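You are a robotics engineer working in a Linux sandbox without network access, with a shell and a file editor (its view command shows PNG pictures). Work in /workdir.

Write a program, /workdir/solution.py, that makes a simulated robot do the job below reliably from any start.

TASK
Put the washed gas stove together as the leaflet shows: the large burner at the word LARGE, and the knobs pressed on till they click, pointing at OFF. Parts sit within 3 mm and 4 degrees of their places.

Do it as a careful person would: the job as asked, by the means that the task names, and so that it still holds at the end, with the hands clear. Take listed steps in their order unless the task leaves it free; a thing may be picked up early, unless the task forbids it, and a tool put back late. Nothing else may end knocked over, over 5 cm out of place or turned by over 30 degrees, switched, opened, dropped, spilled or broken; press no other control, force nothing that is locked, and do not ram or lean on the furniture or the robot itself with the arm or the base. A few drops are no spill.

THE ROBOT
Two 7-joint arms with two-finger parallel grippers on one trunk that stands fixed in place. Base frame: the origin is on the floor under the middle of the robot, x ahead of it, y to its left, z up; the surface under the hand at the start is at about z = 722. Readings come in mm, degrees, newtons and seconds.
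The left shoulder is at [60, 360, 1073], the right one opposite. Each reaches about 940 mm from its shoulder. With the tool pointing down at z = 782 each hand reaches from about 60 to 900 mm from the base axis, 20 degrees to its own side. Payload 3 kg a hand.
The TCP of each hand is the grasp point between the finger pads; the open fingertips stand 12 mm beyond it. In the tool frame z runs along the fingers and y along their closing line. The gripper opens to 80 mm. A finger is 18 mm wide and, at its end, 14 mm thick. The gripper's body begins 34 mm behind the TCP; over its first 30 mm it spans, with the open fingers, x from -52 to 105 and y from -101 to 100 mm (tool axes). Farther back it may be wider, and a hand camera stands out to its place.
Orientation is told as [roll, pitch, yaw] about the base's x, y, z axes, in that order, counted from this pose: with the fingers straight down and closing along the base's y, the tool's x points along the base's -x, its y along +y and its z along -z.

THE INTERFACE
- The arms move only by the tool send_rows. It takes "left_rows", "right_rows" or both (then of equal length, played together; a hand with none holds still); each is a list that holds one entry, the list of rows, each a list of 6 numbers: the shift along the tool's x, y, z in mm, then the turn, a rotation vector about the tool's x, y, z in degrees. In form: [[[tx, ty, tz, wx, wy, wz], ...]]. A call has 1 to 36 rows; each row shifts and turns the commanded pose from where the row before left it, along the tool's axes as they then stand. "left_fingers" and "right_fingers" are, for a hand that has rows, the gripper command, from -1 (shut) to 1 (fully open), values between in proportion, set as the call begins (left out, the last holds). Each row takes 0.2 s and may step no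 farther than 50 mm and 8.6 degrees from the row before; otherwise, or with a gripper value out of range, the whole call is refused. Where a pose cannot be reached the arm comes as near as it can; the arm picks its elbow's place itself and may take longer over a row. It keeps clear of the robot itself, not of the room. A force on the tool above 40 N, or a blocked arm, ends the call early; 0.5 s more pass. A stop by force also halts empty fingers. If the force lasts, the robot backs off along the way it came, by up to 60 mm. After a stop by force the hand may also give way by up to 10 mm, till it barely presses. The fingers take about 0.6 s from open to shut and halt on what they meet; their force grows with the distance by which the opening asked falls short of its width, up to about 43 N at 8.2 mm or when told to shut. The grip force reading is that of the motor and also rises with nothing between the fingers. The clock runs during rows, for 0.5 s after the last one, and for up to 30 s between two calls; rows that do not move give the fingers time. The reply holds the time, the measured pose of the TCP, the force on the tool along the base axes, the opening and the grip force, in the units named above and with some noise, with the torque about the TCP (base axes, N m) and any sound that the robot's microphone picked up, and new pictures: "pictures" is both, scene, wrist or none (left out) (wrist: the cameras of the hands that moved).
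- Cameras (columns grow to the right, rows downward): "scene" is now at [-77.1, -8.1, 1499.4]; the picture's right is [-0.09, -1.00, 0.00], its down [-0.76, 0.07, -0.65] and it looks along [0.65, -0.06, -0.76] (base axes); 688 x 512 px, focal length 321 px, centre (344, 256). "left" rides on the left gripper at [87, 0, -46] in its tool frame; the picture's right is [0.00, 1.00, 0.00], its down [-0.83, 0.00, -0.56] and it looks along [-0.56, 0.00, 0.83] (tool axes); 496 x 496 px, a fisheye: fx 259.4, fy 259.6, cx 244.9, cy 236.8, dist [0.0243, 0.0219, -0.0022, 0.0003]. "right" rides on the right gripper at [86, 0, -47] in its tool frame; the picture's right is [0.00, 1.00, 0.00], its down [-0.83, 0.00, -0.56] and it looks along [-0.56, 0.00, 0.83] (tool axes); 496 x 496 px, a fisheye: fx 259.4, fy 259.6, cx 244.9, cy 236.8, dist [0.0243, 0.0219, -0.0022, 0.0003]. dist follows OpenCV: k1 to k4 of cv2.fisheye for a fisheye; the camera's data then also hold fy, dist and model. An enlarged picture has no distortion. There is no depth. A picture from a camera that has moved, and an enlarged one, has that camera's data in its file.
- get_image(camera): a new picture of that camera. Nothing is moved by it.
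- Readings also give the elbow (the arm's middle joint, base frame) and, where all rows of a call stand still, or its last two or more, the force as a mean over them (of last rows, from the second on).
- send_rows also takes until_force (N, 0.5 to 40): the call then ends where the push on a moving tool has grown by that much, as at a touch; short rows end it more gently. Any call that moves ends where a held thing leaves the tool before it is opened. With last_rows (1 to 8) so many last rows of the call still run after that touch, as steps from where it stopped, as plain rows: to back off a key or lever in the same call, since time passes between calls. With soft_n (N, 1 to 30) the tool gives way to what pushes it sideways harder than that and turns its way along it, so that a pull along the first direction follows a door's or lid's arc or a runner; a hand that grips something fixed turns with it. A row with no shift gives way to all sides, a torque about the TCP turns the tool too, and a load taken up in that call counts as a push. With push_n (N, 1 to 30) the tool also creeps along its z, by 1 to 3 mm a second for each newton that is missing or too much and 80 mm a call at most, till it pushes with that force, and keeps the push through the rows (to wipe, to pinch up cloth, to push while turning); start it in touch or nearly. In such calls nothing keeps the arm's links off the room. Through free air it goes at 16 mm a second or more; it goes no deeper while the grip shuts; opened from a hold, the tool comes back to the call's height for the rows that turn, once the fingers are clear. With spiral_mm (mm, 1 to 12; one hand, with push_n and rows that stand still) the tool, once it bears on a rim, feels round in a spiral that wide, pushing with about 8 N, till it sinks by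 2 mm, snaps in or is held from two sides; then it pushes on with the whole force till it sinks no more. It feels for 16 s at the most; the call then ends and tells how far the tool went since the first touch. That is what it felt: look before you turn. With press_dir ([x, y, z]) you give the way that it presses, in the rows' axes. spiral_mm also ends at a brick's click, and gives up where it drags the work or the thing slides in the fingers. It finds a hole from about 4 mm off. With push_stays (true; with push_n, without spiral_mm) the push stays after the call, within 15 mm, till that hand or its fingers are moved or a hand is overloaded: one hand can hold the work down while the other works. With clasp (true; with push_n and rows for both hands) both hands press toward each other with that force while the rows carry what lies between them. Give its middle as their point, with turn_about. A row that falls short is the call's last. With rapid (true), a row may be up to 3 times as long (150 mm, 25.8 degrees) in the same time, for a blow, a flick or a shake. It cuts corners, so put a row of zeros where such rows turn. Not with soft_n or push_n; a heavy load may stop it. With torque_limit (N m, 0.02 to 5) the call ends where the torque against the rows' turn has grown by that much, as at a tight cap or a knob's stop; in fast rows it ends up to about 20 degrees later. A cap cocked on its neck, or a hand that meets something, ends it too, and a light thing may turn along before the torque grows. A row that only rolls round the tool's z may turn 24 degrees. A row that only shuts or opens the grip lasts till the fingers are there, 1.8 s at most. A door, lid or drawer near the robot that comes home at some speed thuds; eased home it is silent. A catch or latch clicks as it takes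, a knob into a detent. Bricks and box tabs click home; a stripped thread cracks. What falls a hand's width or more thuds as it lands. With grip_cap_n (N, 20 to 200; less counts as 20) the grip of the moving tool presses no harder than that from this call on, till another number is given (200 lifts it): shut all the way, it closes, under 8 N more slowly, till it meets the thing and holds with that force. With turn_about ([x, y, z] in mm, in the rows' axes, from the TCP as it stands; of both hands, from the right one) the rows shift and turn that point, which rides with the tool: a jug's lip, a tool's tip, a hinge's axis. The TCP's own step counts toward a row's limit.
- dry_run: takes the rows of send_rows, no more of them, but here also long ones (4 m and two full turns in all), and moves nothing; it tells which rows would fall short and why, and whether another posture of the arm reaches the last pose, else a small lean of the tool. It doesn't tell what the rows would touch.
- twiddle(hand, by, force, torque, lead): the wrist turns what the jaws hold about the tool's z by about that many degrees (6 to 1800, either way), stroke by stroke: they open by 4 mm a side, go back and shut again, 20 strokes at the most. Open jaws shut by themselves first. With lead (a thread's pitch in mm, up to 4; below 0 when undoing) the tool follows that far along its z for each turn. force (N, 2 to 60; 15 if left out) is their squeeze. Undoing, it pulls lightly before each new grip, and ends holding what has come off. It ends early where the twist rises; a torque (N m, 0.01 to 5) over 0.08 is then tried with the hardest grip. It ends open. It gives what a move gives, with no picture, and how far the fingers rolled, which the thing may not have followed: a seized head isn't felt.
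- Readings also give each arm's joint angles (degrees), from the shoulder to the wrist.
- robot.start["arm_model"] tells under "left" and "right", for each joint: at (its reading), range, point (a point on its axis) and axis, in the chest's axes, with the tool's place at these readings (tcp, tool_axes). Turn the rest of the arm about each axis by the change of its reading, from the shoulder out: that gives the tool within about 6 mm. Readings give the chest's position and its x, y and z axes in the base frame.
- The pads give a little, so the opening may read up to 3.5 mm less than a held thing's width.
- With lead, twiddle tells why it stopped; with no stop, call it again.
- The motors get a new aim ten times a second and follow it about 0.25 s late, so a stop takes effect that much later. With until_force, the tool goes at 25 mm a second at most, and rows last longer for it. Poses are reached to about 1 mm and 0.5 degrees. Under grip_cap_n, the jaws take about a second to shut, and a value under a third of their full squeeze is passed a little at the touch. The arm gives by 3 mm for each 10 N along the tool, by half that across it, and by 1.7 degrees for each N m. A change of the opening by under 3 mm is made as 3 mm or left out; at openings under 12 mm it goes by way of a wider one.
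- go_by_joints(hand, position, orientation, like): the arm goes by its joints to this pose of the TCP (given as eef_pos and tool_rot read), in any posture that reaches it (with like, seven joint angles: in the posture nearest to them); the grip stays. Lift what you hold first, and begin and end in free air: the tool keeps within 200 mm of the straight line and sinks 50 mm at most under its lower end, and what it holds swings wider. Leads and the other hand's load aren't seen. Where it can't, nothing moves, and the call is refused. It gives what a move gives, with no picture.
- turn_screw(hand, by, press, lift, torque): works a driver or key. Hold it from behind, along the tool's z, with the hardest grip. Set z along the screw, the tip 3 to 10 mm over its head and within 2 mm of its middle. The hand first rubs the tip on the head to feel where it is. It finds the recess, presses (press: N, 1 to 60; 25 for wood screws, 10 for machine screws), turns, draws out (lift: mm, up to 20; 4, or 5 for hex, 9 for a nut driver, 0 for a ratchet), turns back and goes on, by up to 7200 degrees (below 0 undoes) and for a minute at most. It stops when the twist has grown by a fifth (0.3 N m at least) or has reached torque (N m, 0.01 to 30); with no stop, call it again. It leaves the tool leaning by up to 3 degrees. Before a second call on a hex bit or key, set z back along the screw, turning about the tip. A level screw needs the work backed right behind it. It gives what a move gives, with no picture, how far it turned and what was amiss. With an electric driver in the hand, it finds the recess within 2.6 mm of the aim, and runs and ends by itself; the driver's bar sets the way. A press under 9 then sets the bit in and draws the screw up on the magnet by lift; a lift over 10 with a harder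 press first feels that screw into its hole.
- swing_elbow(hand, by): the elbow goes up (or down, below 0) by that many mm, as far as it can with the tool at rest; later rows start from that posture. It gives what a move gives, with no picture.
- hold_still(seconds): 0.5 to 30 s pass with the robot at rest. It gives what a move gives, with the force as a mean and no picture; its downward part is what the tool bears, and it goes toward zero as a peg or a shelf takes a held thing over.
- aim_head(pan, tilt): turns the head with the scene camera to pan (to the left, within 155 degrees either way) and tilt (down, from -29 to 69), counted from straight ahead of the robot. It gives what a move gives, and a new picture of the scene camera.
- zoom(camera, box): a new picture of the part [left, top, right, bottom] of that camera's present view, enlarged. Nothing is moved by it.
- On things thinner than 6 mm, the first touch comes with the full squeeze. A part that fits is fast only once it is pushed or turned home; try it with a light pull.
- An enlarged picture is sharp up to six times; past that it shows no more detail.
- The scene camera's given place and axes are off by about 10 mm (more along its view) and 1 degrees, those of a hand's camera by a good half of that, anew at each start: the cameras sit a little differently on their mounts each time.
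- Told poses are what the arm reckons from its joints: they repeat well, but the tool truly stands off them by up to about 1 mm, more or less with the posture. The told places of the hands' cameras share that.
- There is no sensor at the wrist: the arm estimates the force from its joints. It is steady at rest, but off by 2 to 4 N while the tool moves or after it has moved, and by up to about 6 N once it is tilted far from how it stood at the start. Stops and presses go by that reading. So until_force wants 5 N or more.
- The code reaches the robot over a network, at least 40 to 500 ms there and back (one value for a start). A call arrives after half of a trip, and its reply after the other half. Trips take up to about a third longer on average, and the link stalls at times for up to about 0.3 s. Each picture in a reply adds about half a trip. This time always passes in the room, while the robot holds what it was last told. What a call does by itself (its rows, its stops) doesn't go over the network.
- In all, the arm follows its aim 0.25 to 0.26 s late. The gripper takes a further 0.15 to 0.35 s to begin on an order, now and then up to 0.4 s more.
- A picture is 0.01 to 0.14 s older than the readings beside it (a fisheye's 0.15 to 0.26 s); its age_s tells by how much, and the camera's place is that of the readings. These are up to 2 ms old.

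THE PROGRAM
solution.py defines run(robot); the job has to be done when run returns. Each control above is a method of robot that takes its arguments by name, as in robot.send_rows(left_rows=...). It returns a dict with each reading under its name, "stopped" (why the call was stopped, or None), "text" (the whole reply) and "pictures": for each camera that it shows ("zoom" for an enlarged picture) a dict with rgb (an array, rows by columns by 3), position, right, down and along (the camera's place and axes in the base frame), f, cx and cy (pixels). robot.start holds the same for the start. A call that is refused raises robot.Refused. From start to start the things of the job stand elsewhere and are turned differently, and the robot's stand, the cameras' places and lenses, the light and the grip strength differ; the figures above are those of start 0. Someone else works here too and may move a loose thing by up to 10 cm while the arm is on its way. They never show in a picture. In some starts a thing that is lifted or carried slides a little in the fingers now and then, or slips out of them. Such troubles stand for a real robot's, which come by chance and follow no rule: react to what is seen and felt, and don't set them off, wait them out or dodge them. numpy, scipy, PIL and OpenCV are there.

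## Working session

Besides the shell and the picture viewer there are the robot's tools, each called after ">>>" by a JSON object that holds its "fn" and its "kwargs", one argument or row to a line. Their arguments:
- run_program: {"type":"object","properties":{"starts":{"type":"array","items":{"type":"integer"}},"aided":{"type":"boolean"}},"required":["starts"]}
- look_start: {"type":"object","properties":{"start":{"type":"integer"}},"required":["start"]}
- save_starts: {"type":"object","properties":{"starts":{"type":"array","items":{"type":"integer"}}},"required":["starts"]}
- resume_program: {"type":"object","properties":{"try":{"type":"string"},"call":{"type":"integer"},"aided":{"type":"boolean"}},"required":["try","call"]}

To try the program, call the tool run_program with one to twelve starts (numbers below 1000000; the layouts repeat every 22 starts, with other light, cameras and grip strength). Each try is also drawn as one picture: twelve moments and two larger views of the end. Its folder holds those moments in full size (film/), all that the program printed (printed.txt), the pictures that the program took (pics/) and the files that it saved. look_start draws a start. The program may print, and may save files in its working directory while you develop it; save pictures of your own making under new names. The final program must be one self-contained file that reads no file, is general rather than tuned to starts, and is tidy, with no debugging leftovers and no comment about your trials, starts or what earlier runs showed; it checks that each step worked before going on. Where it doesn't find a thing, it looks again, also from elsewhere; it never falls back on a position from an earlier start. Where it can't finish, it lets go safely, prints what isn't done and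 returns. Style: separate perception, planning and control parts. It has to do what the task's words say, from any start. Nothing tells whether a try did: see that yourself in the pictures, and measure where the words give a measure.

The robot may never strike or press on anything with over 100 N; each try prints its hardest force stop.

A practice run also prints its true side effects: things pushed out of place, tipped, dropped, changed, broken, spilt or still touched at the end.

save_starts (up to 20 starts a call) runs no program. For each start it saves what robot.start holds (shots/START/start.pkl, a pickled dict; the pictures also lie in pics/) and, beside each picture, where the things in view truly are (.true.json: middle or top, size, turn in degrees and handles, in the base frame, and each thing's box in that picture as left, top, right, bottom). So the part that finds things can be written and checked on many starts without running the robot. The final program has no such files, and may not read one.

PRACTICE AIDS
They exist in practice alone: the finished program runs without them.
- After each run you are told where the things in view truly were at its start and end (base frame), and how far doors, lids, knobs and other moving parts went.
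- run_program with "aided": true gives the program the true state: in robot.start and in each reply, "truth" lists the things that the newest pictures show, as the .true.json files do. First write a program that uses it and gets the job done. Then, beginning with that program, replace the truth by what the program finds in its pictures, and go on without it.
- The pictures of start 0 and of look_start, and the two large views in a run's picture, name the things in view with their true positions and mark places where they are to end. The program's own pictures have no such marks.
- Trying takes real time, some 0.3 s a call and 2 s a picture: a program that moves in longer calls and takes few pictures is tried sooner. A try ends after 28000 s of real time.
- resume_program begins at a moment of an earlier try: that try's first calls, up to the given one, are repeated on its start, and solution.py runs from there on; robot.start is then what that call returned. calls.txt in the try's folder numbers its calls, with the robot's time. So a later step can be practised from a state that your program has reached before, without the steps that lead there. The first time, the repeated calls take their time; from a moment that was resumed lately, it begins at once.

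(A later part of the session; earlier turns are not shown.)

```bash
cd /workdir && cat src/e_plan.py
```

```text
# ======================================================================================
# Planning
# ======================================================================================

UPPER_ARM, FOREARM, WRIST_OFFSET, WRIST_TO_TCP = 326.6, 392.8, 88.0, 207.0
FOREARM_BALLS = np.array([(0, 0), (0, 45), (0, 90), (60, 0), (60, 75), (120, 0), (120, 60), (180, 20)])
ARM_RADIUS = 54.0
EASY_REACH = 330.0, 750.0
PITCHES = 0, 10, 18, 24, 29, 33, 37, 42
CARRY_MARGIN = 18.0
STRAIN = 125.0      # the cost of a hold from which on a part is better pulled nearer first
HAND_SKIN = np.vstack([solid.skin(12) for solid in (*HAND_BODY, Drum(46, -160, -106, bore=40))])
HAND_SKIN = HAND_SKIN[(HAND_SKIN[:, 2] > -72) | (length(HAND_SKIN[:, :2]) > 45)]


def tool_pose(place, yaw, pitch=0.0):
    """A pose of the tool pointing down; the pitch swings its fingers toward its camera's side."""
    return level_pose(place, yaw) @ turn(Y * pitch) @ TOOL_DOWN


def raised(pose, by):
    return shift(z=by) @ pose


def at_height(pose, height):
    return raised(pose, height - pose[2, 3])


def bearing(hand, place):
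    return heading(place - SHOULDERS[hand])


def twist(hand, pose):
    """How far the last joint stands from the middle of its range."""
    return wrapped(yaw_of(pose @ TOOL_DOWN) - bearing(hand, place_of(pose)) + 45 * SIDES[hand])


def wrist_of(hand, pose):
    flange = transform(pose, -WRIST_TO_TCP * Z)
    inward = SHOULDERS[hand] - flange
    return flange + WRIST_OFFSET * unit(inward - (inward @ pose[:3, 2]) * pose[:3, 2])


def forearm_of(hand, pose):
    """The centres of balls that fill the wrist and the forearm, which bulges on its inner side."""
    wrist = wrist_of(hand, pose)
    back = unit(SHOULDERS[hand] - wrist)
    inner = SIDES[hand] * unit(np.cross(back, pose[:3, 2]))
    return wrist + FOREARM_BALLS @ [back, inner]


def spare_reach(hand, pose):
    """By how much the arm falls short of being stretched; below 0 if it can't take the pose."""
    stretch = length(wrist_of(hand, pose) - SHOULDERS[hand])
    if abs(twist(hand, pose)) > 150 or stretch < 225:
        return -np.inf
    return UPPER_ARM + FOREARM - stretch


def between(hand, start, end, shares):
    """Poses along a straight move that skirts the shoulder and turns the way the last joint allows."""
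    def values(pose):
        yaw = twist(hand, pose) + bearing(hand, place_of(pose)) - 45 * SIDES[hand]
        return np.r_[place_of(pose), yaw, turn_vector(turn(-Z * yaw) @ pose @ TOOL_DOWN)]

    first, last = values(start), values(end)
    mixes = first + np.outer(shares, last - first)
    shoulder = SHOULDERS[hand][:2]
    nearest = min(EASY_REACH[0], length(first[:2] - shoulder), length(last[:2] - shoulder))
    outward = mixes[:, :2] - shoulder
    mixes[:, :2] = shoulder + unit(outward) * np.maximum(length(outward), nearest)[:, None]
    return [level_pose(mix[:3], mix[3]) @ turn(mix[4:]) @ TOOL_DOWN for mix in mixes]


def swing(hand, start, end):
    """The angle through which the tool turns on a straight move."""
    poses = between(hand, start, end, np.linspace(0, 1, 5))
    return sum(length(turn_vector(inverse(one) @ two)) for one, two in zip(poses, poses[1:]))


def viewpoints(hand, mount, target, yaw, pitch, distance, slant):
    """Poses whose camera sees the target from a distance, slanted from the vertical.

    Each asks less of the wrist than the one before.
    """
    wanted = twist(hand, tool_pose(target, yaw))
    for limit, share in ((140, 1.0), (115, 0.5), (80, 0.0)):
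        allowed = yaw + np.clip(wanted, -limit, limit) - wanted
        pose = tool_pose(np.zeros(3), allowed, pitch * share)
        eye = target + distance * transform(turn(Z * allowed) @ turn(-Y * slant), Z)
        pose = shift(*eye - place_of(pose @ mount)) @ pose
        outward = direction(bearing(hand, place_of(pose)))
        options = (shift(*outward * by) @ pose for by in sorted(span(600, 10), key=abs))
        yield next((option for option in options if 25 < spare_reach(hand, option) < 460), pose)


def in_the_open(world, hand, pose):
    """The pose shifted to where the hand can turn: within easy reach, and away from the leaflet."""
    distance = length((place_of(pose) - SHOULDERS[hand])[:2])
    pose = shift(*direction(bearing(hand, place_of(pose))) * (np.clip(distance, *EASY_REACH) - distance)) @ pose
    back, _, height = transform(inverse(world.stove), place_of(pose))
    return shift(*-max(back - 210, 0) * world.stove[:3, 0]) @ pose if height < 220 else pose


def route(world, hand, start, end, height):
    """Waypoints from start to end that keep the tool at least at this height while it travels."""
    first, last = (at_height(pose, max(pose[2, 3], height)) for pose in (start, end))
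    detour = [in_the_open(world, hand, pose) for pose in (first, last)] if swing(hand, first, last) > 6 else []
    waypoints = [end]
    for pose in reversed([first, *detour, last]):
        if not any(np.allclose(pose[:3, :3], other[:3, :3], atol=0.02)
                   and length(place_of(pose) - place_of(other)) < 6 for other in (start, waypoints[0])):
            waypoints.insert(0, pose)
    return waypoints


@dataclass
class Plan:
    """How one hand takes a part to its seat, or to a place from which it can get there."""
    hand: str
    part: Part
    hold: np.ndarray            # the tool's pose in the part's frame
    opening: float              # of the fingers as they come down
    cost: float
    goal: np.ndarray = None
    seat: Seat = None
    manner: str = "carry"       # or "hook" or "pinch", by which the part is dragged


def finger_drop(pitch):
    """How far the lowest corner of the fingers lies under the TCP."""
    return direction(pitch)[:2] @ (FINGERTIP, 9)


def carrying_holds(kind, pitch, outward):
    height = Z * (kind.grip_floor + finger_drop(pitch))
    if kind is SUPPORT:
        return [tool_pose(direction(prong) * 48 + height, prong + flip, pitch)
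                for prong in range(0, 360, 90) for flip in (0, 180)]
    return [tool_pose(height, yaw, pitch) for yaw in ((0, 180) if kind is KNOB else outward + np.arange(0, 360, 15))]


def pinching_holds(kind, pitch, outward):
    """Holds on the near side of a small round part that lies too far out."""
    if kind not in (*BASES, *RINGS, *CAPS):
        return []
    height = Z * (kind.height - 14 + finger_drop(pitch))
    return [tool_pose(height - direction(yaw) * (11 + kind.radius / 4), yaw + 180, pitch)
            for yaw in outward + span(30, 7.5)]


def hooking_holds(kind, pitch, outward):
    """Holds with one finger of the open hand inside the near rim of a part that lies too far out."""
    if kind not in (PAN, SUPPORT, *RINGS):
        return []
    radius, height = (2, 10) if kind in RINGS else (kind.radius - 17, 4.5)
    return [tool_pose(Z * (height + finger_drop(pitch)) - direction(outward + aside) * radius, outward + 180, pitch)
            @ shift(y=side * (FULL_OPENING / 2 + 7)) for aside in span(15, 15) for side in (-1, 1)]


@functools.cache
def finger_skin(opening):
    return np.vstack([box.skin(5) for box in finger_boxes(opening)])


def awkwardness(world, hand, tool, opening, obstacles, own):
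    """What speaks against a pose of the tool at a part; infinite if it is out of reach or would touch something."""
    spare = min(spare_reach(hand, raised(tool, by)) for by in (0, 140))
    pitch = tilt_of(tool @ TOOL_DOWN)
    sideways = abs(np.cross(direction(bearing(hand, place_of(tool))), tool[:3, 2])[2])
    if spare < 1.5 or sideways > (0.42 if spare < 60 else 0.75):
        return np.inf
    tips = transform(tool, finger_skin(opening))
    fingers = clearance(tips, obstacles, 10)
    if fingers < -1 or tips[:, 2].min() < world.table:
        return np.inf
    body = transform(tool, HAND_SKIN)
    room = min(clearance(body, obstacles + own, 20), body[:, 2].min() - world.table,
               clearance(forearm_of(hand, tool), obstacles, ARM_RADIUS + 20) - ARM_RADIUS)
    if room < 6:
        return np.inf
    return (pitch + 30 * sideways + max(25 - spare, 0) + 2 * (20 - room) + 2 * (10 - fingers)
            + abs(twist(hand, tool)) / 25)


def distrust(part, hold):
    """What speaks against a hold that is much like one that has failed."""
    gaps = [inverse(part.pose @ hold) @ miss for miss in part.misses]
    return 60 * sum(length(place_of(gap)) < 12 and length(turn_vector(gap)) < 25 for gap in gaps)


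def pickups(world, part, holds):
    """The ways to get at a part with one of these holds, the best first."""
    opening = min(part.kind.grip_width + 18, FULL_OPENING)
    obstacles, own, plans = world.obstacles(part), part.solids(), []
    if holds is hooking_holds:
        opening, obstacles, own = FULL_OPENING, obstacles + own, []
    for hand in SIDES:
        outward = bearing(hand, place_of(part.pose)) - yaw_of(part.pose)
        for pitch in PITCHES:
            options = [Plan(hand, part, hold, opening, distrust(part, hold)
                            + awkwardness(world, hand, part.pose @ hold, opening, obstacles, own))
                       for hold in holds(part.kind, pitch, outward)]
            options = sorted((plan for plan in options if plan.cost < np.inf), key=lambda plan: plan.cost)
            plans += options[:4 if part.kind.symmetry else 2]
    return sorted(plans, key=lambda plan: plan.cost)


def delivery(world, plan, pose, obstacles):
    """The plan with its goal at this pose, turned as suits the hand best."""
    kind = plan.part.kind
    own = Part(kind, pose).solids()
    goals = [pose @ turn(Z * yaw) for yaw in np.arange(0, 360, kind.symmetry or 20)]
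    costs = [awkwardness(world, plan.hand, goal @ plan.hold, plan.opening, obstacles, own)
             + abs(twist(plan.hand, goal @ plan.hold) - twist(plan.hand, plan.part.pose @ plan.hold)) / 40
             if spare_reach(plan.hand, goal @ plan.hold) > 10 else np.inf for goal in goals]
    return replace(plan, cost=plan.cost + min(costs), goal=goals[np.argmin(costs)])


def blocked(world, seat, part):
    """Whether another loose part lies in the way down to the seat."""
    way = np.vstack([transform(raised(world.stove @ seat.local, by), seat.kind.skin) for by in range(0, 60, 10)])
    loose = [solid for other in world.loose_parts() if other is not part and not other.lost for solid in other.solids()]
    return clearance(way, loose) < 3


def direct_plans(world, options, seat):
    """The best ways to take a part to a seat in one go."""
    if not options or blocked(world, seat, options[0].part):
        return []
    plans = []
    for option in options:
        if len(plans) >= 2 and option.cost > plans[0].cost:
            break
        plan = delivery(world, option, world.stove @ seat.local, world.obstacles(option.part))
        if plan.cost < np.inf:
            plans = sorted([*plans, replace(plan, seat=seat)], key=lambda one: one.cost)
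    return plans


def free_spots(world, part):
    """Poses on the table or on the stove's top where the part can stand with room around it."""
    kind, obstacles = part.kind, world.obstacles(part)
    for place in plane_grid(world.stove, 300, 660, 30).reshape(-1, 3):
        place[2] = world.floor_under(place)
        if place[2] > world.table:
            inside = (STOVE_HALF - np.abs(transform(inverse(world.stove), place)[:2])).min() - 8
            near = obstacles[len(STOVE_BODY):]
        else:
            inside, near = cv2.pointPolygonTest(world.extent, place[:2], True), obstacles
        if inside > kind.radius and clearance(place[None] + 5 * Z, near, 200) > kind.radius + 20:
            yield shift(*place)


def relay_plans(world, options, seat):
    """Ways to set a part down where the other hand, or a better hold, can take it on to the seat."""
    if not options:
        return
    part, target = options[0].part, world.stove @ seat.local
    shoulders = [SHOULDERS[options[0].hand], SHOULDERS["left" if target[1, 3] > 0 else "right"]]

    def stretch(spot):
        return max(abs(length((place_of(spot) - shoulder)[:2]) - 550) for shoulder in shoulders)

    for spot in sorted(free_spots(world, part), key=stretch)[:60:3]:
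        ahead = replace(world, parts=world.others(part))
        if direct_plans(ahead, pickups(ahead, Part(part.kind, spot), carrying_holds), seat):
            plans = [delivery(world, option, spot, ahead.obstacles()) for option in options[:6]]
            yield from sorted((plan for plan in plans if plan.cost < np.inf), key=lambda plan: plan.cost)[:2]


def refuge(world, plan):
    """The plan with its goal at the nearest spot where the part can be left, or None."""
    obstacles = world.obstacles(plan.part)
    spots = sorted(free_spots(world, plan.part), key=lambda spot: apart(spot, plan.part.pose))
    plans = (delivery(world, plan, spot, obstacles) for spot in spots)
    return next((plan for plan in plans if plan.cost < np.inf), None)


def far_out(part):
    return min(length((place_of(part.pose) - shoulder)[:2]) for shoulder in SHOULDERS.values()) > 800


def dragging_plans(world, part):
    """Ways to pull a part over the table toward a hand that can't lift it where it lies."""
    obstacles, plans = world.obstacles(part), []
    for manner, holds in (("hook", hooking_holds), ("pinch", pinching_holds)):
        for plan in pickups(world, part, holds):
            inward = bearing(plan.hand, place_of(part.pose)) + 180
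            for aside in span(30, 30) if manner == "pinch" else (0,):
                goals = [shift(*direction(inward + aside) * distance) @ part.pose for distance in range(10, 140, 10)]
                goals = list(itertools.takewhile(
                    lambda goal: clearance(transform(goal, part.kind.skin), obstacles) > 12
                    and awkwardness(world, plan.hand, goal @ plan.hold, plan.opening, obstacles, []) < np.inf, goals))
                if goals:
                    cost = plan.cost + abs(aside) - 8 * len(goals)
                    plans.append(replace(plan, cost=cost, goal=goals[-1], manner=manner))
    return sorted(plans, key=lambda plan: plan.cost)


def next_moves(world, seats):
    """Plans that bring the step forward, the best first."""
    parts = [part for part in world.loose_parts() if not part.lost and any(seat.kind is part.kind for seat in seats)]
    options = {part: pickups(world, part, carrying_holds) for part in parts}
    pairs = {(part, seat): direct_plans(world, options[part], seat)
             for part in parts for seat in seats if seat.kind is part.kind}

    def cost(pair):
        if pair not in pairs:
            return 2000
        return pairs[pair][0].cost if pairs[pair] else 400

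    matchings = [list(zip(order, places)) for order in itertools.permutations(parts)
                 for places in itertools.permutations(seats)]
    matching = min(matchings, key=lambda matching: sum(map(cost, matching)))
    matching = sorted((pair for pair in matching if pair in pairs), key=cost)
    for part, seat in matching:
        if far_out(part) and all(option.cost > STRAIN for option in options[part]):
            yield from dragging_plans(world, part)[:6]
        yield from pairs[part, seat][:3]
        yield from itertools.islice(relay_plans(world, options[part], seat), 4)


def sighting_pose(world, plan, lens, mount, height):
    """A pose over the stove, near the seat, from which the camera sees both the held part and what guides it."""
    above = at_height(plan.goal, height)
    if plan.seat is None:
        return above @ plan.hold
    ahead = -unit((above @ plan.hold)[:3, 0] * (1, 1, 0))
    guide = transform(world.stove @ plan.seat.guide_local, plan.seat.guide.points)
    obstacles = world.obstacles(plan.part)

    def worth(pose):
        lens.pose = pose @ plan.hold @ mount
        shown = lens.sees(guide, plan.part.kind.shape.moved(pose).solids + hand_blinds(pose @ plan.hold, plan.opening))
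        return shown.mean() + min(shown.mean(), 0.25) * 3 - apart(pose, above) / 250

    poses = [shift(*offset) @ above for offset in lattice((ahead, np.cross(Z, ahead)), (120, 120), (10, 40))]
    poses = sorted((pose for pose in poses if world.over_stove(place_of(pose), 15)), key=worth, reverse=True)
    return next((pose for pose in poses
                 if awkwardness(world, plan.hand, pose @ plan.hold, plan.opening, obstacles, []) < np.inf),
                above) @ plan.hold
```

```bash
cd /workdir && cat src/g_control.py src/h_job.py
```

```text
# ======================================================================================
# Control
# ======================================================================================

STILL = [0.0] * 6
HOVER = 65.0
ARM_GIVE = 0.3      # mm for each newton along the tool


class Setback(Exception):
    """A step didn't work out; another attempt may."""


class Arm:
    """Moves one arm and takes pictures with its camera."""

    def __init__(self, robot, hand):
        self.robot, self.hand = robot, hand
        self.reply = robot.start
        self.mount_error = np.eye(4)
        self.told_mount = inverse(self.pose) @ View(robot.start["pictures"][hand]).told_pose
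        self.lens = View(robot.start["pictures"][hand])
        self.rest = tool_pose((200, 740 * SIDES[hand], 1080), 0)
        self.clicks = 0

    def reading(self, name):
        return np.array(self.reply[f"{self.hand}_{name}"], float)

    @property
    def pose(self):
        pose = shift(*self.reading("eef_pos"))
        pose[:3, :3] = Rotation.from_euler("xyz", self.reading("tool_rot"), degrees=True).as_matrix()
        return pose @ TOOL_DOWN

    @property
    def opening(self):
        return float(self.reading("opening"))

    @property
    def push(self):
        return self.reading("wrist_force")[2]

    @property
    def winding(self):
        """How far the first and third joints have turned against each other."""
        return abs(self.reading("joint angles")[2])

    @property
    def mount(self):
        return self.told_mount @ self.mount_error

    def rows_through(self, poses):
        steps = [inverse(one) @ two for one, two in zip([self.pose, *poses], poses)]
        return [[float(value) for value in (*place_of(step), *turn_vector(step))] for step in steps]

    def send(self, rows, opening=None, **options):
        """Plays the rows; tells whether they ran to their end."""
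        if opening is not None:
            options[f"{self.hand}_fingers"] = float(np.clip(2 * opening / FULL_OPENING - 1, -1, 1))
        for first in range(0, len(rows), 36):
            self.reply = self.robot.send_rows(**{f"{self.hand}_rows": [rows[first:first + 36]]}, **options)
            self.clicks += any(sound in self.reply["text"] for sound in ("snap", "click"))
            if self.reply["stopped"]:
                return False
        return True

    def eased(self, start, end, pace):
        """A pose for each row of a straight move that starts and ends gently."""
        steps = np.array(self.rows_through(between(self.hand, start, end, np.linspace(0, 1, 25))))[1:]
        rows = len(steps) * max(length(steps[:, :3]).max() / pace, length(steps[:, 3:]).max() / 8)
        strides = np.array([0.4, *[1.0] * int(np.ceil(max(rows - 0.9, 0))), 0.4, 0.1])
        return between(self.hand, start, end, np.cumsum(strides) / strides.sum())

    def is_at(self, pose, within):
        miss = inverse(pose) @ self.pose
        return length(place_of(miss)) < within and length(turn_vector(miss)) < within

    def move(self, *waypoints, opening=None, pace=45.0):
        """Moves through free air, and makes up for it if the move ends off its aim."""
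        legs = zip([self.pose, *waypoints], waypoints)
        for within in (1.5, 5):
            poses = [pose for start, end in legs for pose in self.eased(start, end, pace)]
            if not self.send(self.rows_through(poses) + [STILL], opening):
                raise Setback(f"the {self.hand} arm was stopped ({self.reply['stopped']})")
            if self.is_at(waypoints[-1], within):
                return
            legs = [(self.pose, waypoints[-1])]
        raise Setback(f"the {self.hand} arm fell short of its aim")

    def unwind(self):
        """Takes the same pose by the joints, in the posture that leaves them the most room."""
        side, pose = SIDES[self.hand], self.pose
        like = [-side * bearing(self.hand, place_of(pose)), 0, 0, 125, 0, 55, side * twist(self.hand, pose) - 45]
        self.reply = self.robot.go_by_joints(hand=self.hand, position=self.reading("eef_pos").tolist(),
                                             orientation=self.reading("tool_rot").tolist(),
                                             like=[float(angle) for angle in like])

    def raise_elbow(self):
        with contextlib.suppress(self.robot.Refused):
            self.reply = self.robot.swing_elbow(hand=self.hand, by=300)

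    def press(self, force, unloaded, **options):
        """Presses straight down, then eases off till the force reads as it did without a load."""
        down = -self.pose[2, :3]
        self.send([STILL] * 10, push_n=force, press_dir=down.tolist(), **options)
        for _ in range(6):
            if self.push - unloaded < 3:
                break
            self.send([[*(-down * ARM_GIVE * (self.push - unloaded)).tolist(), 0, 0, 0], STILL, STILL])

    def feel(self, target, force, pace):
        """Moves slowly till it arrives or meets that force; tells whether it arrived."""
        count = int(np.ceil(length(place_of(target) - place_of(self.pose)) / pace + 1e-6))
        poses = between(self.hand, self.pose, target, np.arange(1, count + 1) / count)
        return self.send(self.rows_through(poses), until_force=force)

    def set_fingers(self, opening):
        self.send([STILL, STILL], opening)

    def can_follow(self, waypoints):
        poses = []
        for start, end in zip([self.pose, *waypoints], waypoints):
            count = int(swing(self.hand, start, end) // 45) + 1
            poses += between(self.hand, start, end, np.arange(1, count + 1) / count)
        reply = self.robot.dry_run(**{f"{self.hand}_rows": [self.rows_through(poses)[:36]]})
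        return "fall short" not in reply["text"]

    def view_of(self, picture):
        view = View(picture, self.mount_error)
        view.blinds = hand_blinds(view.told_pose @ inverse(self.told_mount), self.opening)
        return view

    def corrected(self, view):
        """An earlier view of this camera, placed by the latest calibration."""
        view.pose = view.told_pose @ self.mount_error
        return view

    def look(self):
        return self.view_of(self.robot.get_image(camera=self.hand)["pictures"][self.hand])

    def look_at(self, points):
        """An enlarged picture that holds the points."""
        pixels = self.lens.project(points, self.pose @ self.mount)
        low = np.clip(pixels.min(0) - 14, 0, self.lens.size - 40)
        high = np.clip(pixels.max(0) + 14, low + 40, self.lens.size)
        box = [int(value) for value in (*low, *high)]
        return self.view_of(self.robot.zoom(camera=self.hand, box=box)["pictures"]["zoom"])


class Fitter:
    """Carries out one plan: takes the part, carries it and sets it down."""

    def __init__(self, arm, world, plan):
        self.arm, self.world, self.plan = arm, world, plan
        self.part, self.kind = plan.part, plan.part.kind
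        self.hold = plan.hold

    def run(self):
        """Leaves the hand empty and raised, also after a setback."""
        grip = self.part.pose @ self.hold
        try:
            self.reach_down()
            if self.plan.manner == "carry":
                self.take()
                self.carry()
                self.set_down()
            else:
                self.drag()
        except Setback:
            self.part.misses.append(grip)
            self.part.lost = True
            if self.holding():
                self.put_aside()
            raise
        finally:
            self.let_go()

    def holding(self):
        return self.plan.manner == "carry" and abs(self.arm.opening - self.kind.grip_width + 1) < 3

    def reach_down(self):
        arm, part, tool = self.arm, self.part, self.part.pose @ self.hold
        if not arm.feel(tool, 10, 5) and arm.pose[2, 3] > tool[2, 3] + 2:
            raise Setback(f"the hand met something on its way down to the {self.kind.name}")
        seen = fit_resting(arm.look(), self.world, part)
        if seen.merit < 0.8 or apart(seen.pose, part.pose) > 5:
            raise Setback(f"the {self.kind.name} is no longer where it was seen")

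    def take(self):
        self.arm.set_fingers(0)
        if not self.holding():
            raise Setback(f"the fingers missed the {self.kind.name}")
        self.part.clicked = False

    def drag(self):
        if self.plan.manner == "pinch":
            self.arm.set_fingers(0)
        if not self.arm.feel(self.plan.goal @ self.hold, 12, 5):
            raise Setback(f"the {self.kind.name} wouldn't slide nearer")
        self.part.pose = self.plan.goal

    def carry(self):
        arm, world = self.arm, self.world
        height = world.top(self.part) + CARRY_MARGIN
        pose = sighting_pose(world, self.plan, arm.lens, arm.mount, height)
        try:
            arm.move(*route(world, arm.hand, arm.pose, pose, pose[2, 3]))
        finally:
            self.part.pose = world.grounded(arm.pose @ inverse(self.hold))
        if not self.holding():
            raise Setback(f"the {self.kind.name} slipped out of the fingers")

    def aim(self):
        """Sees how the part sits in the fingers, and gives the pose that it is to take."""
        view, seat = self.arm.look(), self.plan.seat
        held = fit_held(view, self.kind, self.arm.pose, self.hold)
        if held.merit < 0.7:
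            raise Setback(f"the {self.kind.name} can't be made out in the fingers")
        self.hold = inverse(held.pose) @ self.arm.pose
        if seat is None:
            return self.plan.goal
        guide = fit_guide(view, self.world, seat, self.part, held.pose)
        if guide.merit < 0.7:
            raise Setback(f"the place for the {self.kind.name} at the {seat.name} isn't clear")
        return level_pose(place_of(guide.pose), yaw_of(self.plan.goal))

    def lower(self, goal):
        """Lowers the part, feeling round for its place if it catches on a rim; tells whether it got there."""
        arm, tool, engagement = self.arm, goal @ self.hold, self.kind.engagement

        def excess():
            return arm.pose[2, 3] - tool[2, 3]

        arm.move(at_height(tool, arm.pose[2, 3]), raised(tool, engagement + 6), pace=20)
        self.part.pose, unloaded, clicks = goal, arm.push, arm.clicks
        arm.feel(raised(tool, 0.5), 8, 1.5)
        if self.plan.seat is None or not self.holding():
            return excess() < 2.5
        if max(engagement - 6, 2.5) < excess() < engagement + 3:
            arm.press(10, unloaded, spiral_mm=4)
        if self.kind is not KNOB:
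            return excess() < 2.5
        for force in (14, 22, 30):
            if arm.clicks == clicks and excess() < 8:
                arm.press(force, unloaded)
        self.part.clicked = arm.clicks > clicks
        return self.part.clicked

    def set_down(self):
        sighting = self.arm.pose
        for _ in range(3):
            if self.lower(self.aim()):
                return
            self.arm.move(at_height(self.arm.pose, sighting[2, 3]), sighting, pace=20)
        raise Setback(f"the {self.kind.name} wouldn't go into its place")

    def put_aside(self):
        """Stands the part on the nearest free spot, by feel."""
        arm = self.arm
        plan = refuge(self.world, replace(self.plan, hold=self.hold, seat=None))
        if plan:
            self.plan = plan
            self.carry()
        arm.feel(self.world.grounded(arm.pose @ inverse(self.hold)) @ self.hold, 8, 5)

    def let_go(self):
        self.arm.set_fingers(self.plan.opening)
        self.arm.move(raised(self.arm.pose, HOVER), pace=25)


# ======================================================================================
# The job
# ======================================================================================

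# Views of the stove's panel for calibration: the left hand's yaw, pitch, distance and slant.
CALIBRATION_VIEWS = [(0, 0, 250, 22), (40, -18, 190, 42), (-60, 22, 170, 5), (-130, -10, 200, 35),
                     (-185, 20, 180, 12)]
SURVEY_TARGETS = (300, 130), (330, 440), (10, 470)
STOVE_SLACK = (20, 20, 20, 0, 0, 5)
ATTEMPTS_PER_STEP = 12


class Job:
    def __init__(self, robot):
        self.robot = robot
        self.arms = {hand: Arm(robot, hand) for hand in SIDES}
        self.world = World()
        self.steps = []
        self.attempts = Counter()

    # Getting about

    def way_to(self, arm, pose, start=None):
        start = arm.pose if start is None else start
        return [pose] if self.world.stove is None else route(self.world, arm.hand, start, pose, self.world.top() + 45)

    def straighten(self, arm):
        """Unwinds an arm that needs it, high above the table."""
        if arm.winding > 55:
            outward = (place_of(arm.pose) - SHOULDERS[arm.hand]) * (1, 1, 0)
            place = SHOULDERS[arm.hand] + unit(outward) * min(length(outward), 620)
            arm.move(at_height(arm.pose, place[2]), shift(*place - place_of(arm.pose)) @ arm.pose)
            arm.unwind()

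    def park(self, arm):
        if not arm.is_at(arm.rest, 10):
            self.straighten(arm)
            arm.move(*self.way_to(arm, arm.rest))
            self.straighten(arm)

    def engage(self, hand):
        """The arm in a sound posture, with the other one out of its way."""
        self.park(self.arms[OTHER[hand]])
        self.straighten(self.arms[hand])
        return self.arms[hand]

    def nearest_arm(self, place):
        return self.engage("left" if place[1] > 0 else "right")

    def face(self, arm, target, *aspect):
        for pose in viewpoints(arm.hand, arm.mount, target, *aspect):
            way = self.way_to(arm, pose)
            if arm.can_follow(way):
                return arm.move(*way, opening=FULL_OPENING)
        raise Setback(f"the {arm.hand} arm can't reach a place to look from")

    def overlook(self, arm, target):
        self.face(arm, target, yaw_of(self.world.stove), 10, 360, 15)
        return arm.look()

    def survey(self, arm):
        return [self.overlook(arm, transform(self.world.stove, (x, y * SIDES[arm.hand], -STOVE_HEIGHT)))
                for x, y in SURVEY_TARGETS]

    # Getting to know the table

    def find_stove(self):
        pan, tilt = self.robot.start["head pan, tilt"]
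        for aside, lower in ((0, 0), (-15, 5), (15, 5), (0, -10)):
            reply = self.robot.aim_head(pan=pan + aside, tilt=tilt + lower)
            self.world.stove = spot_stove(View(reply["pictures"]["scene"]))
            if self.world.stove is not None:
                return
        raise Setback("the stove wasn't found")

    def apply_adjustment(self, sightings):
        self.world.stove, errors = adjust(sightings, self.world.stove)
        for hand, error in errors.items():
            self.arms[hand].mount_error = error

    def calibrate(self, arm, sightings):
        """Finds how the arm's camera sits on its mount, and with it the stove's exact pose.

        Gives a view of the words on the stove.
        """
        world, side = self.world, SIDES[arm.hand]
        middle = transform(world.stove, (-40, 0, 0))
        self.face(arm, middle, yaw_of(world.stove), 5, 330, 20)
        if not sightings:
            guesses = [world.stove @ turn(Z * yaw) for yaw in span(6, 1.5)]
            seen = locate([arm.look()], STOVE, guesses, 70, STOVE_SLACK, depth=30)
            if seen.agreement < 0.25:
                raise Setback("the stove isn't where the head saw it")
            world.stove = seen.pose
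        words = arm.look_at(np.vstack([plane_grid(world.stove @ word, 20, 40, 20)[::4].reshape(-1, 3)
                                       for word in BURNER_WORDS]))
        own = sightings.setdefault(arm.hand, {})
        for yaw, pitch, distance, slant in CALIBRATION_VIEWS:
            panel = world.stove @ shift(-95)
            if not self.attempt(self.face, arm, place_of(panel), side * yaw, pitch, distance, slant):
                continue
            view = arm.look_at(transform(panel, [(x, y, 0) for x in (-30, 15) for y in (-80, 80)]))
            seen = locate([view], STOVE_FITTINGS.moved(shift(95)), [panel], 20, STOVE_SLACK, depth=20)
            if seen.agreement > 0.45:
                own[view] = refine([view], STOVE_FITTINGS, seen.pose @ shift(95), STOVE_SLACK)
                self.apply_adjustment(sightings)
        if len(own) < 3:
            raise Setback(f"the {arm.hand} camera couldn't be calibrated")
        return arm.corrected(words)

    def calibrate_from_afar(self, arm, sightings):
        """Surveys the arm's side of the table, and adds what those views show of the stove to the calibration."""
        views = self.survey(arm)
        for _ in range(2):
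            for view in map(arm.corrected, views):
                seen = refine([view], STOVE_FITTINGS, self.world.stove, (5, 5, 2, 0.3, 0.3, 1))
                if seen.agreement > 0.4:
                    sightings[arm.hand][view] = seen
            self.apply_adjustment(sightings)
        return views

    def prepare(self):
        world, sightings, surveys, large = self.world, {}, {}, None
        for arm in self.arms.values():
            self.park(arm)
        self.find_stove()
        for hand in SIDES:
            arm = self.engage(hand)
            words = self.calibrate(arm, sightings)
            large = find_large_burner(words, world.stove) if large is None else large
            surveys[arm] = self.calibrate_from_afar(arm, sightings)
        if large is None:
            raise Setback("the word LARGE wasn't found")
        surveys = [[arm.corrected(view) for view in views] for arm, views in surveys.items()]
        self.steps = leaflet_steps(large)
        world.seats = sum(self.steps, [])
        world.parts = [Part(seat.kind) for seat in world.seats]
        world.leaflet = find_leaflet([views[0] for views in surveys], world.stove)
        take_stock(sum(surveys, []), world)
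        corners = [transform(part.pose, part.kind.skin) for part in world.others()]
        corners = np.vstack([*corners, transform(world.stove, STOVE_CORNERS)])
        world.extent = cv2.convexHull(corners[:, :2].astype(np.float32))

    # Finding what has moved or fallen

    def circle_round(self, place):
        """Views of a place from several sides."""
        arm, views = self.nearest_arm(place), []
        for aside in (-70, 0, 70):
            if self.attempt(self.face, arm, place, bearing(arm.hand, place) + aside, 8, 260, 24):
                views.append(arm.look())
        if len(views) < 2:
            raise Setback("a place can't be seen from two sides")
        return views

    def examine(self, part, place):
        """Looks closely round a place for a lost part."""
        world = self.world
        views = self.circle_round(np.r_[place[:2], world.floor_under(place)])
        seen = search(views, world, part, place)
        if seen.merit > 0.8:
            part.pose, part.lost = seen.pose, False
            if not world.askew(part):
                part.pose = world.grounded(part.pose)

    def seek(self, part):
        """Looks for a lost part, first where it last was and then all over the table."""
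        if part.pose is not None:
            self.examine(part, place_of(part.pose))
        for hand in SIDES:
            if part.lost:
                take_stock(self.survey(self.engage(hand)), self.world)

    def verify(self, seat, view):
        """Checks that the seat's part sits in it, from a second place if the view leaves a doubt."""
        part, place = seat.part, place_of(seat.part.pose)
        if not looks_seated(view, self.world, seat):
            arm = self.nearest_arm(place)
            self.face(arm, place, yaw_of(self.world.stove), 0, 230, 25)
            if not looks_seated(arm.look(), self.world, seat):
                print(f"The {part.kind.name} doesn't seem to sit in its place at the {seat.name}.")
                seat.part, part.lost = None, True

    # Putting the parts in place

    def choose(self, seats):
        """The first plan that its arm can follow."""
        for plan in next_moves(self.world, seats):
            arm, grip, goal = self.engage(plan.hand), plan.part.pose @ plan.hold, plan.goal @ plan.hold
            onward = self.way_to(arm, goal, grip) if plan.manner == "carry" else [goal]
            if arm.can_follow(self.way_to(arm, grip) + onward):
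                return plan
        raise Setback("no part of this step is within reach")

    def approach(self, plan):
        """Brings the hand over the part; tells whether the part still lies as planned."""
        arm, part, planned = self.arms[plan.hand], plan.part, plan.part.pose
        arm.move(*self.way_to(arm, raised(planned @ plan.hold, HOVER)), opening=plan.opening)
        if self.world.askew(part):
            return True
        if part not in take_stock([arm.look()], self.world):
            part.lost = True
            part.misses.append(planned @ plan.hold)
            return False
        turned = wrapped(yaw_of(part.pose) - yaw_of(planned), part.kind.symmetry) if part.kind.symmetry else 0
        part.pose = level_pose(place_of(part.pose), yaw_of(planned) + turned)
        if apart(part.pose, planned) > 5 or abs(turned) > 6:
            return False
        if tilt_of(arm.pose @ TOOL_DOWN) > 20 and arm.winding > 15:
            arm.raise_elbow()
        arm.move(raised(part.pose @ plan.hold, HOVER))
        return True

    def advance(self, seats):
        for part in self.world.loose_parts():
            if part.lost and any(seat.kind is part.kind for seat in seats):
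                self.seek(part)
        plan = self.choose(seats)
        arm = self.arms[plan.hand]
        if self.approach(plan):
            Fitter(arm, self.world, plan).run()
            if plan.seat:
                plan.seat.part = plan.part
                self.verify(plan.seat, arm.look())

    def open_seats(self):
        """The seats to fill next: those of the earliest step that is neither done nor given up."""
        for number, step in enumerate(self.steps):
            seats = [seat for seat in step if seat.part is None and (seat.below is None or seat.below.part)]
            if seats and self.attempts[number] < ATTEMPTS_PER_STEP:
                self.attempts[number] += 1
                return seats
        return []

    def attempt(self, action, *arguments):
        try:
            action(*arguments)
            return True
        except (Setback, self.robot.Refused) as setback:
            print(f"Setback: {setback}.")
            return False

    def report(self):
        undone = [f"the {seat.kind.name} at the {seat.name}" for seat in self.world.seats if seat.part is None]
        if not self.steps:
            print("Not done: the stove couldn't be made out, so no part was put on it.")
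        elif undone:
            print(f"Not done: {', '.join(undone)}.")
        else:
            print("The stove is put together.")

    def run(self):
        if any(self.attempt(self.prepare) for _ in range(3)):
            while seats := self.open_seats():
                self.attempt(self.advance, seats)
        for arm in self.arms.values():
            self.attempt(self.park, arm)
        self.report()


def run(robot):
    Job(robot).run()
```

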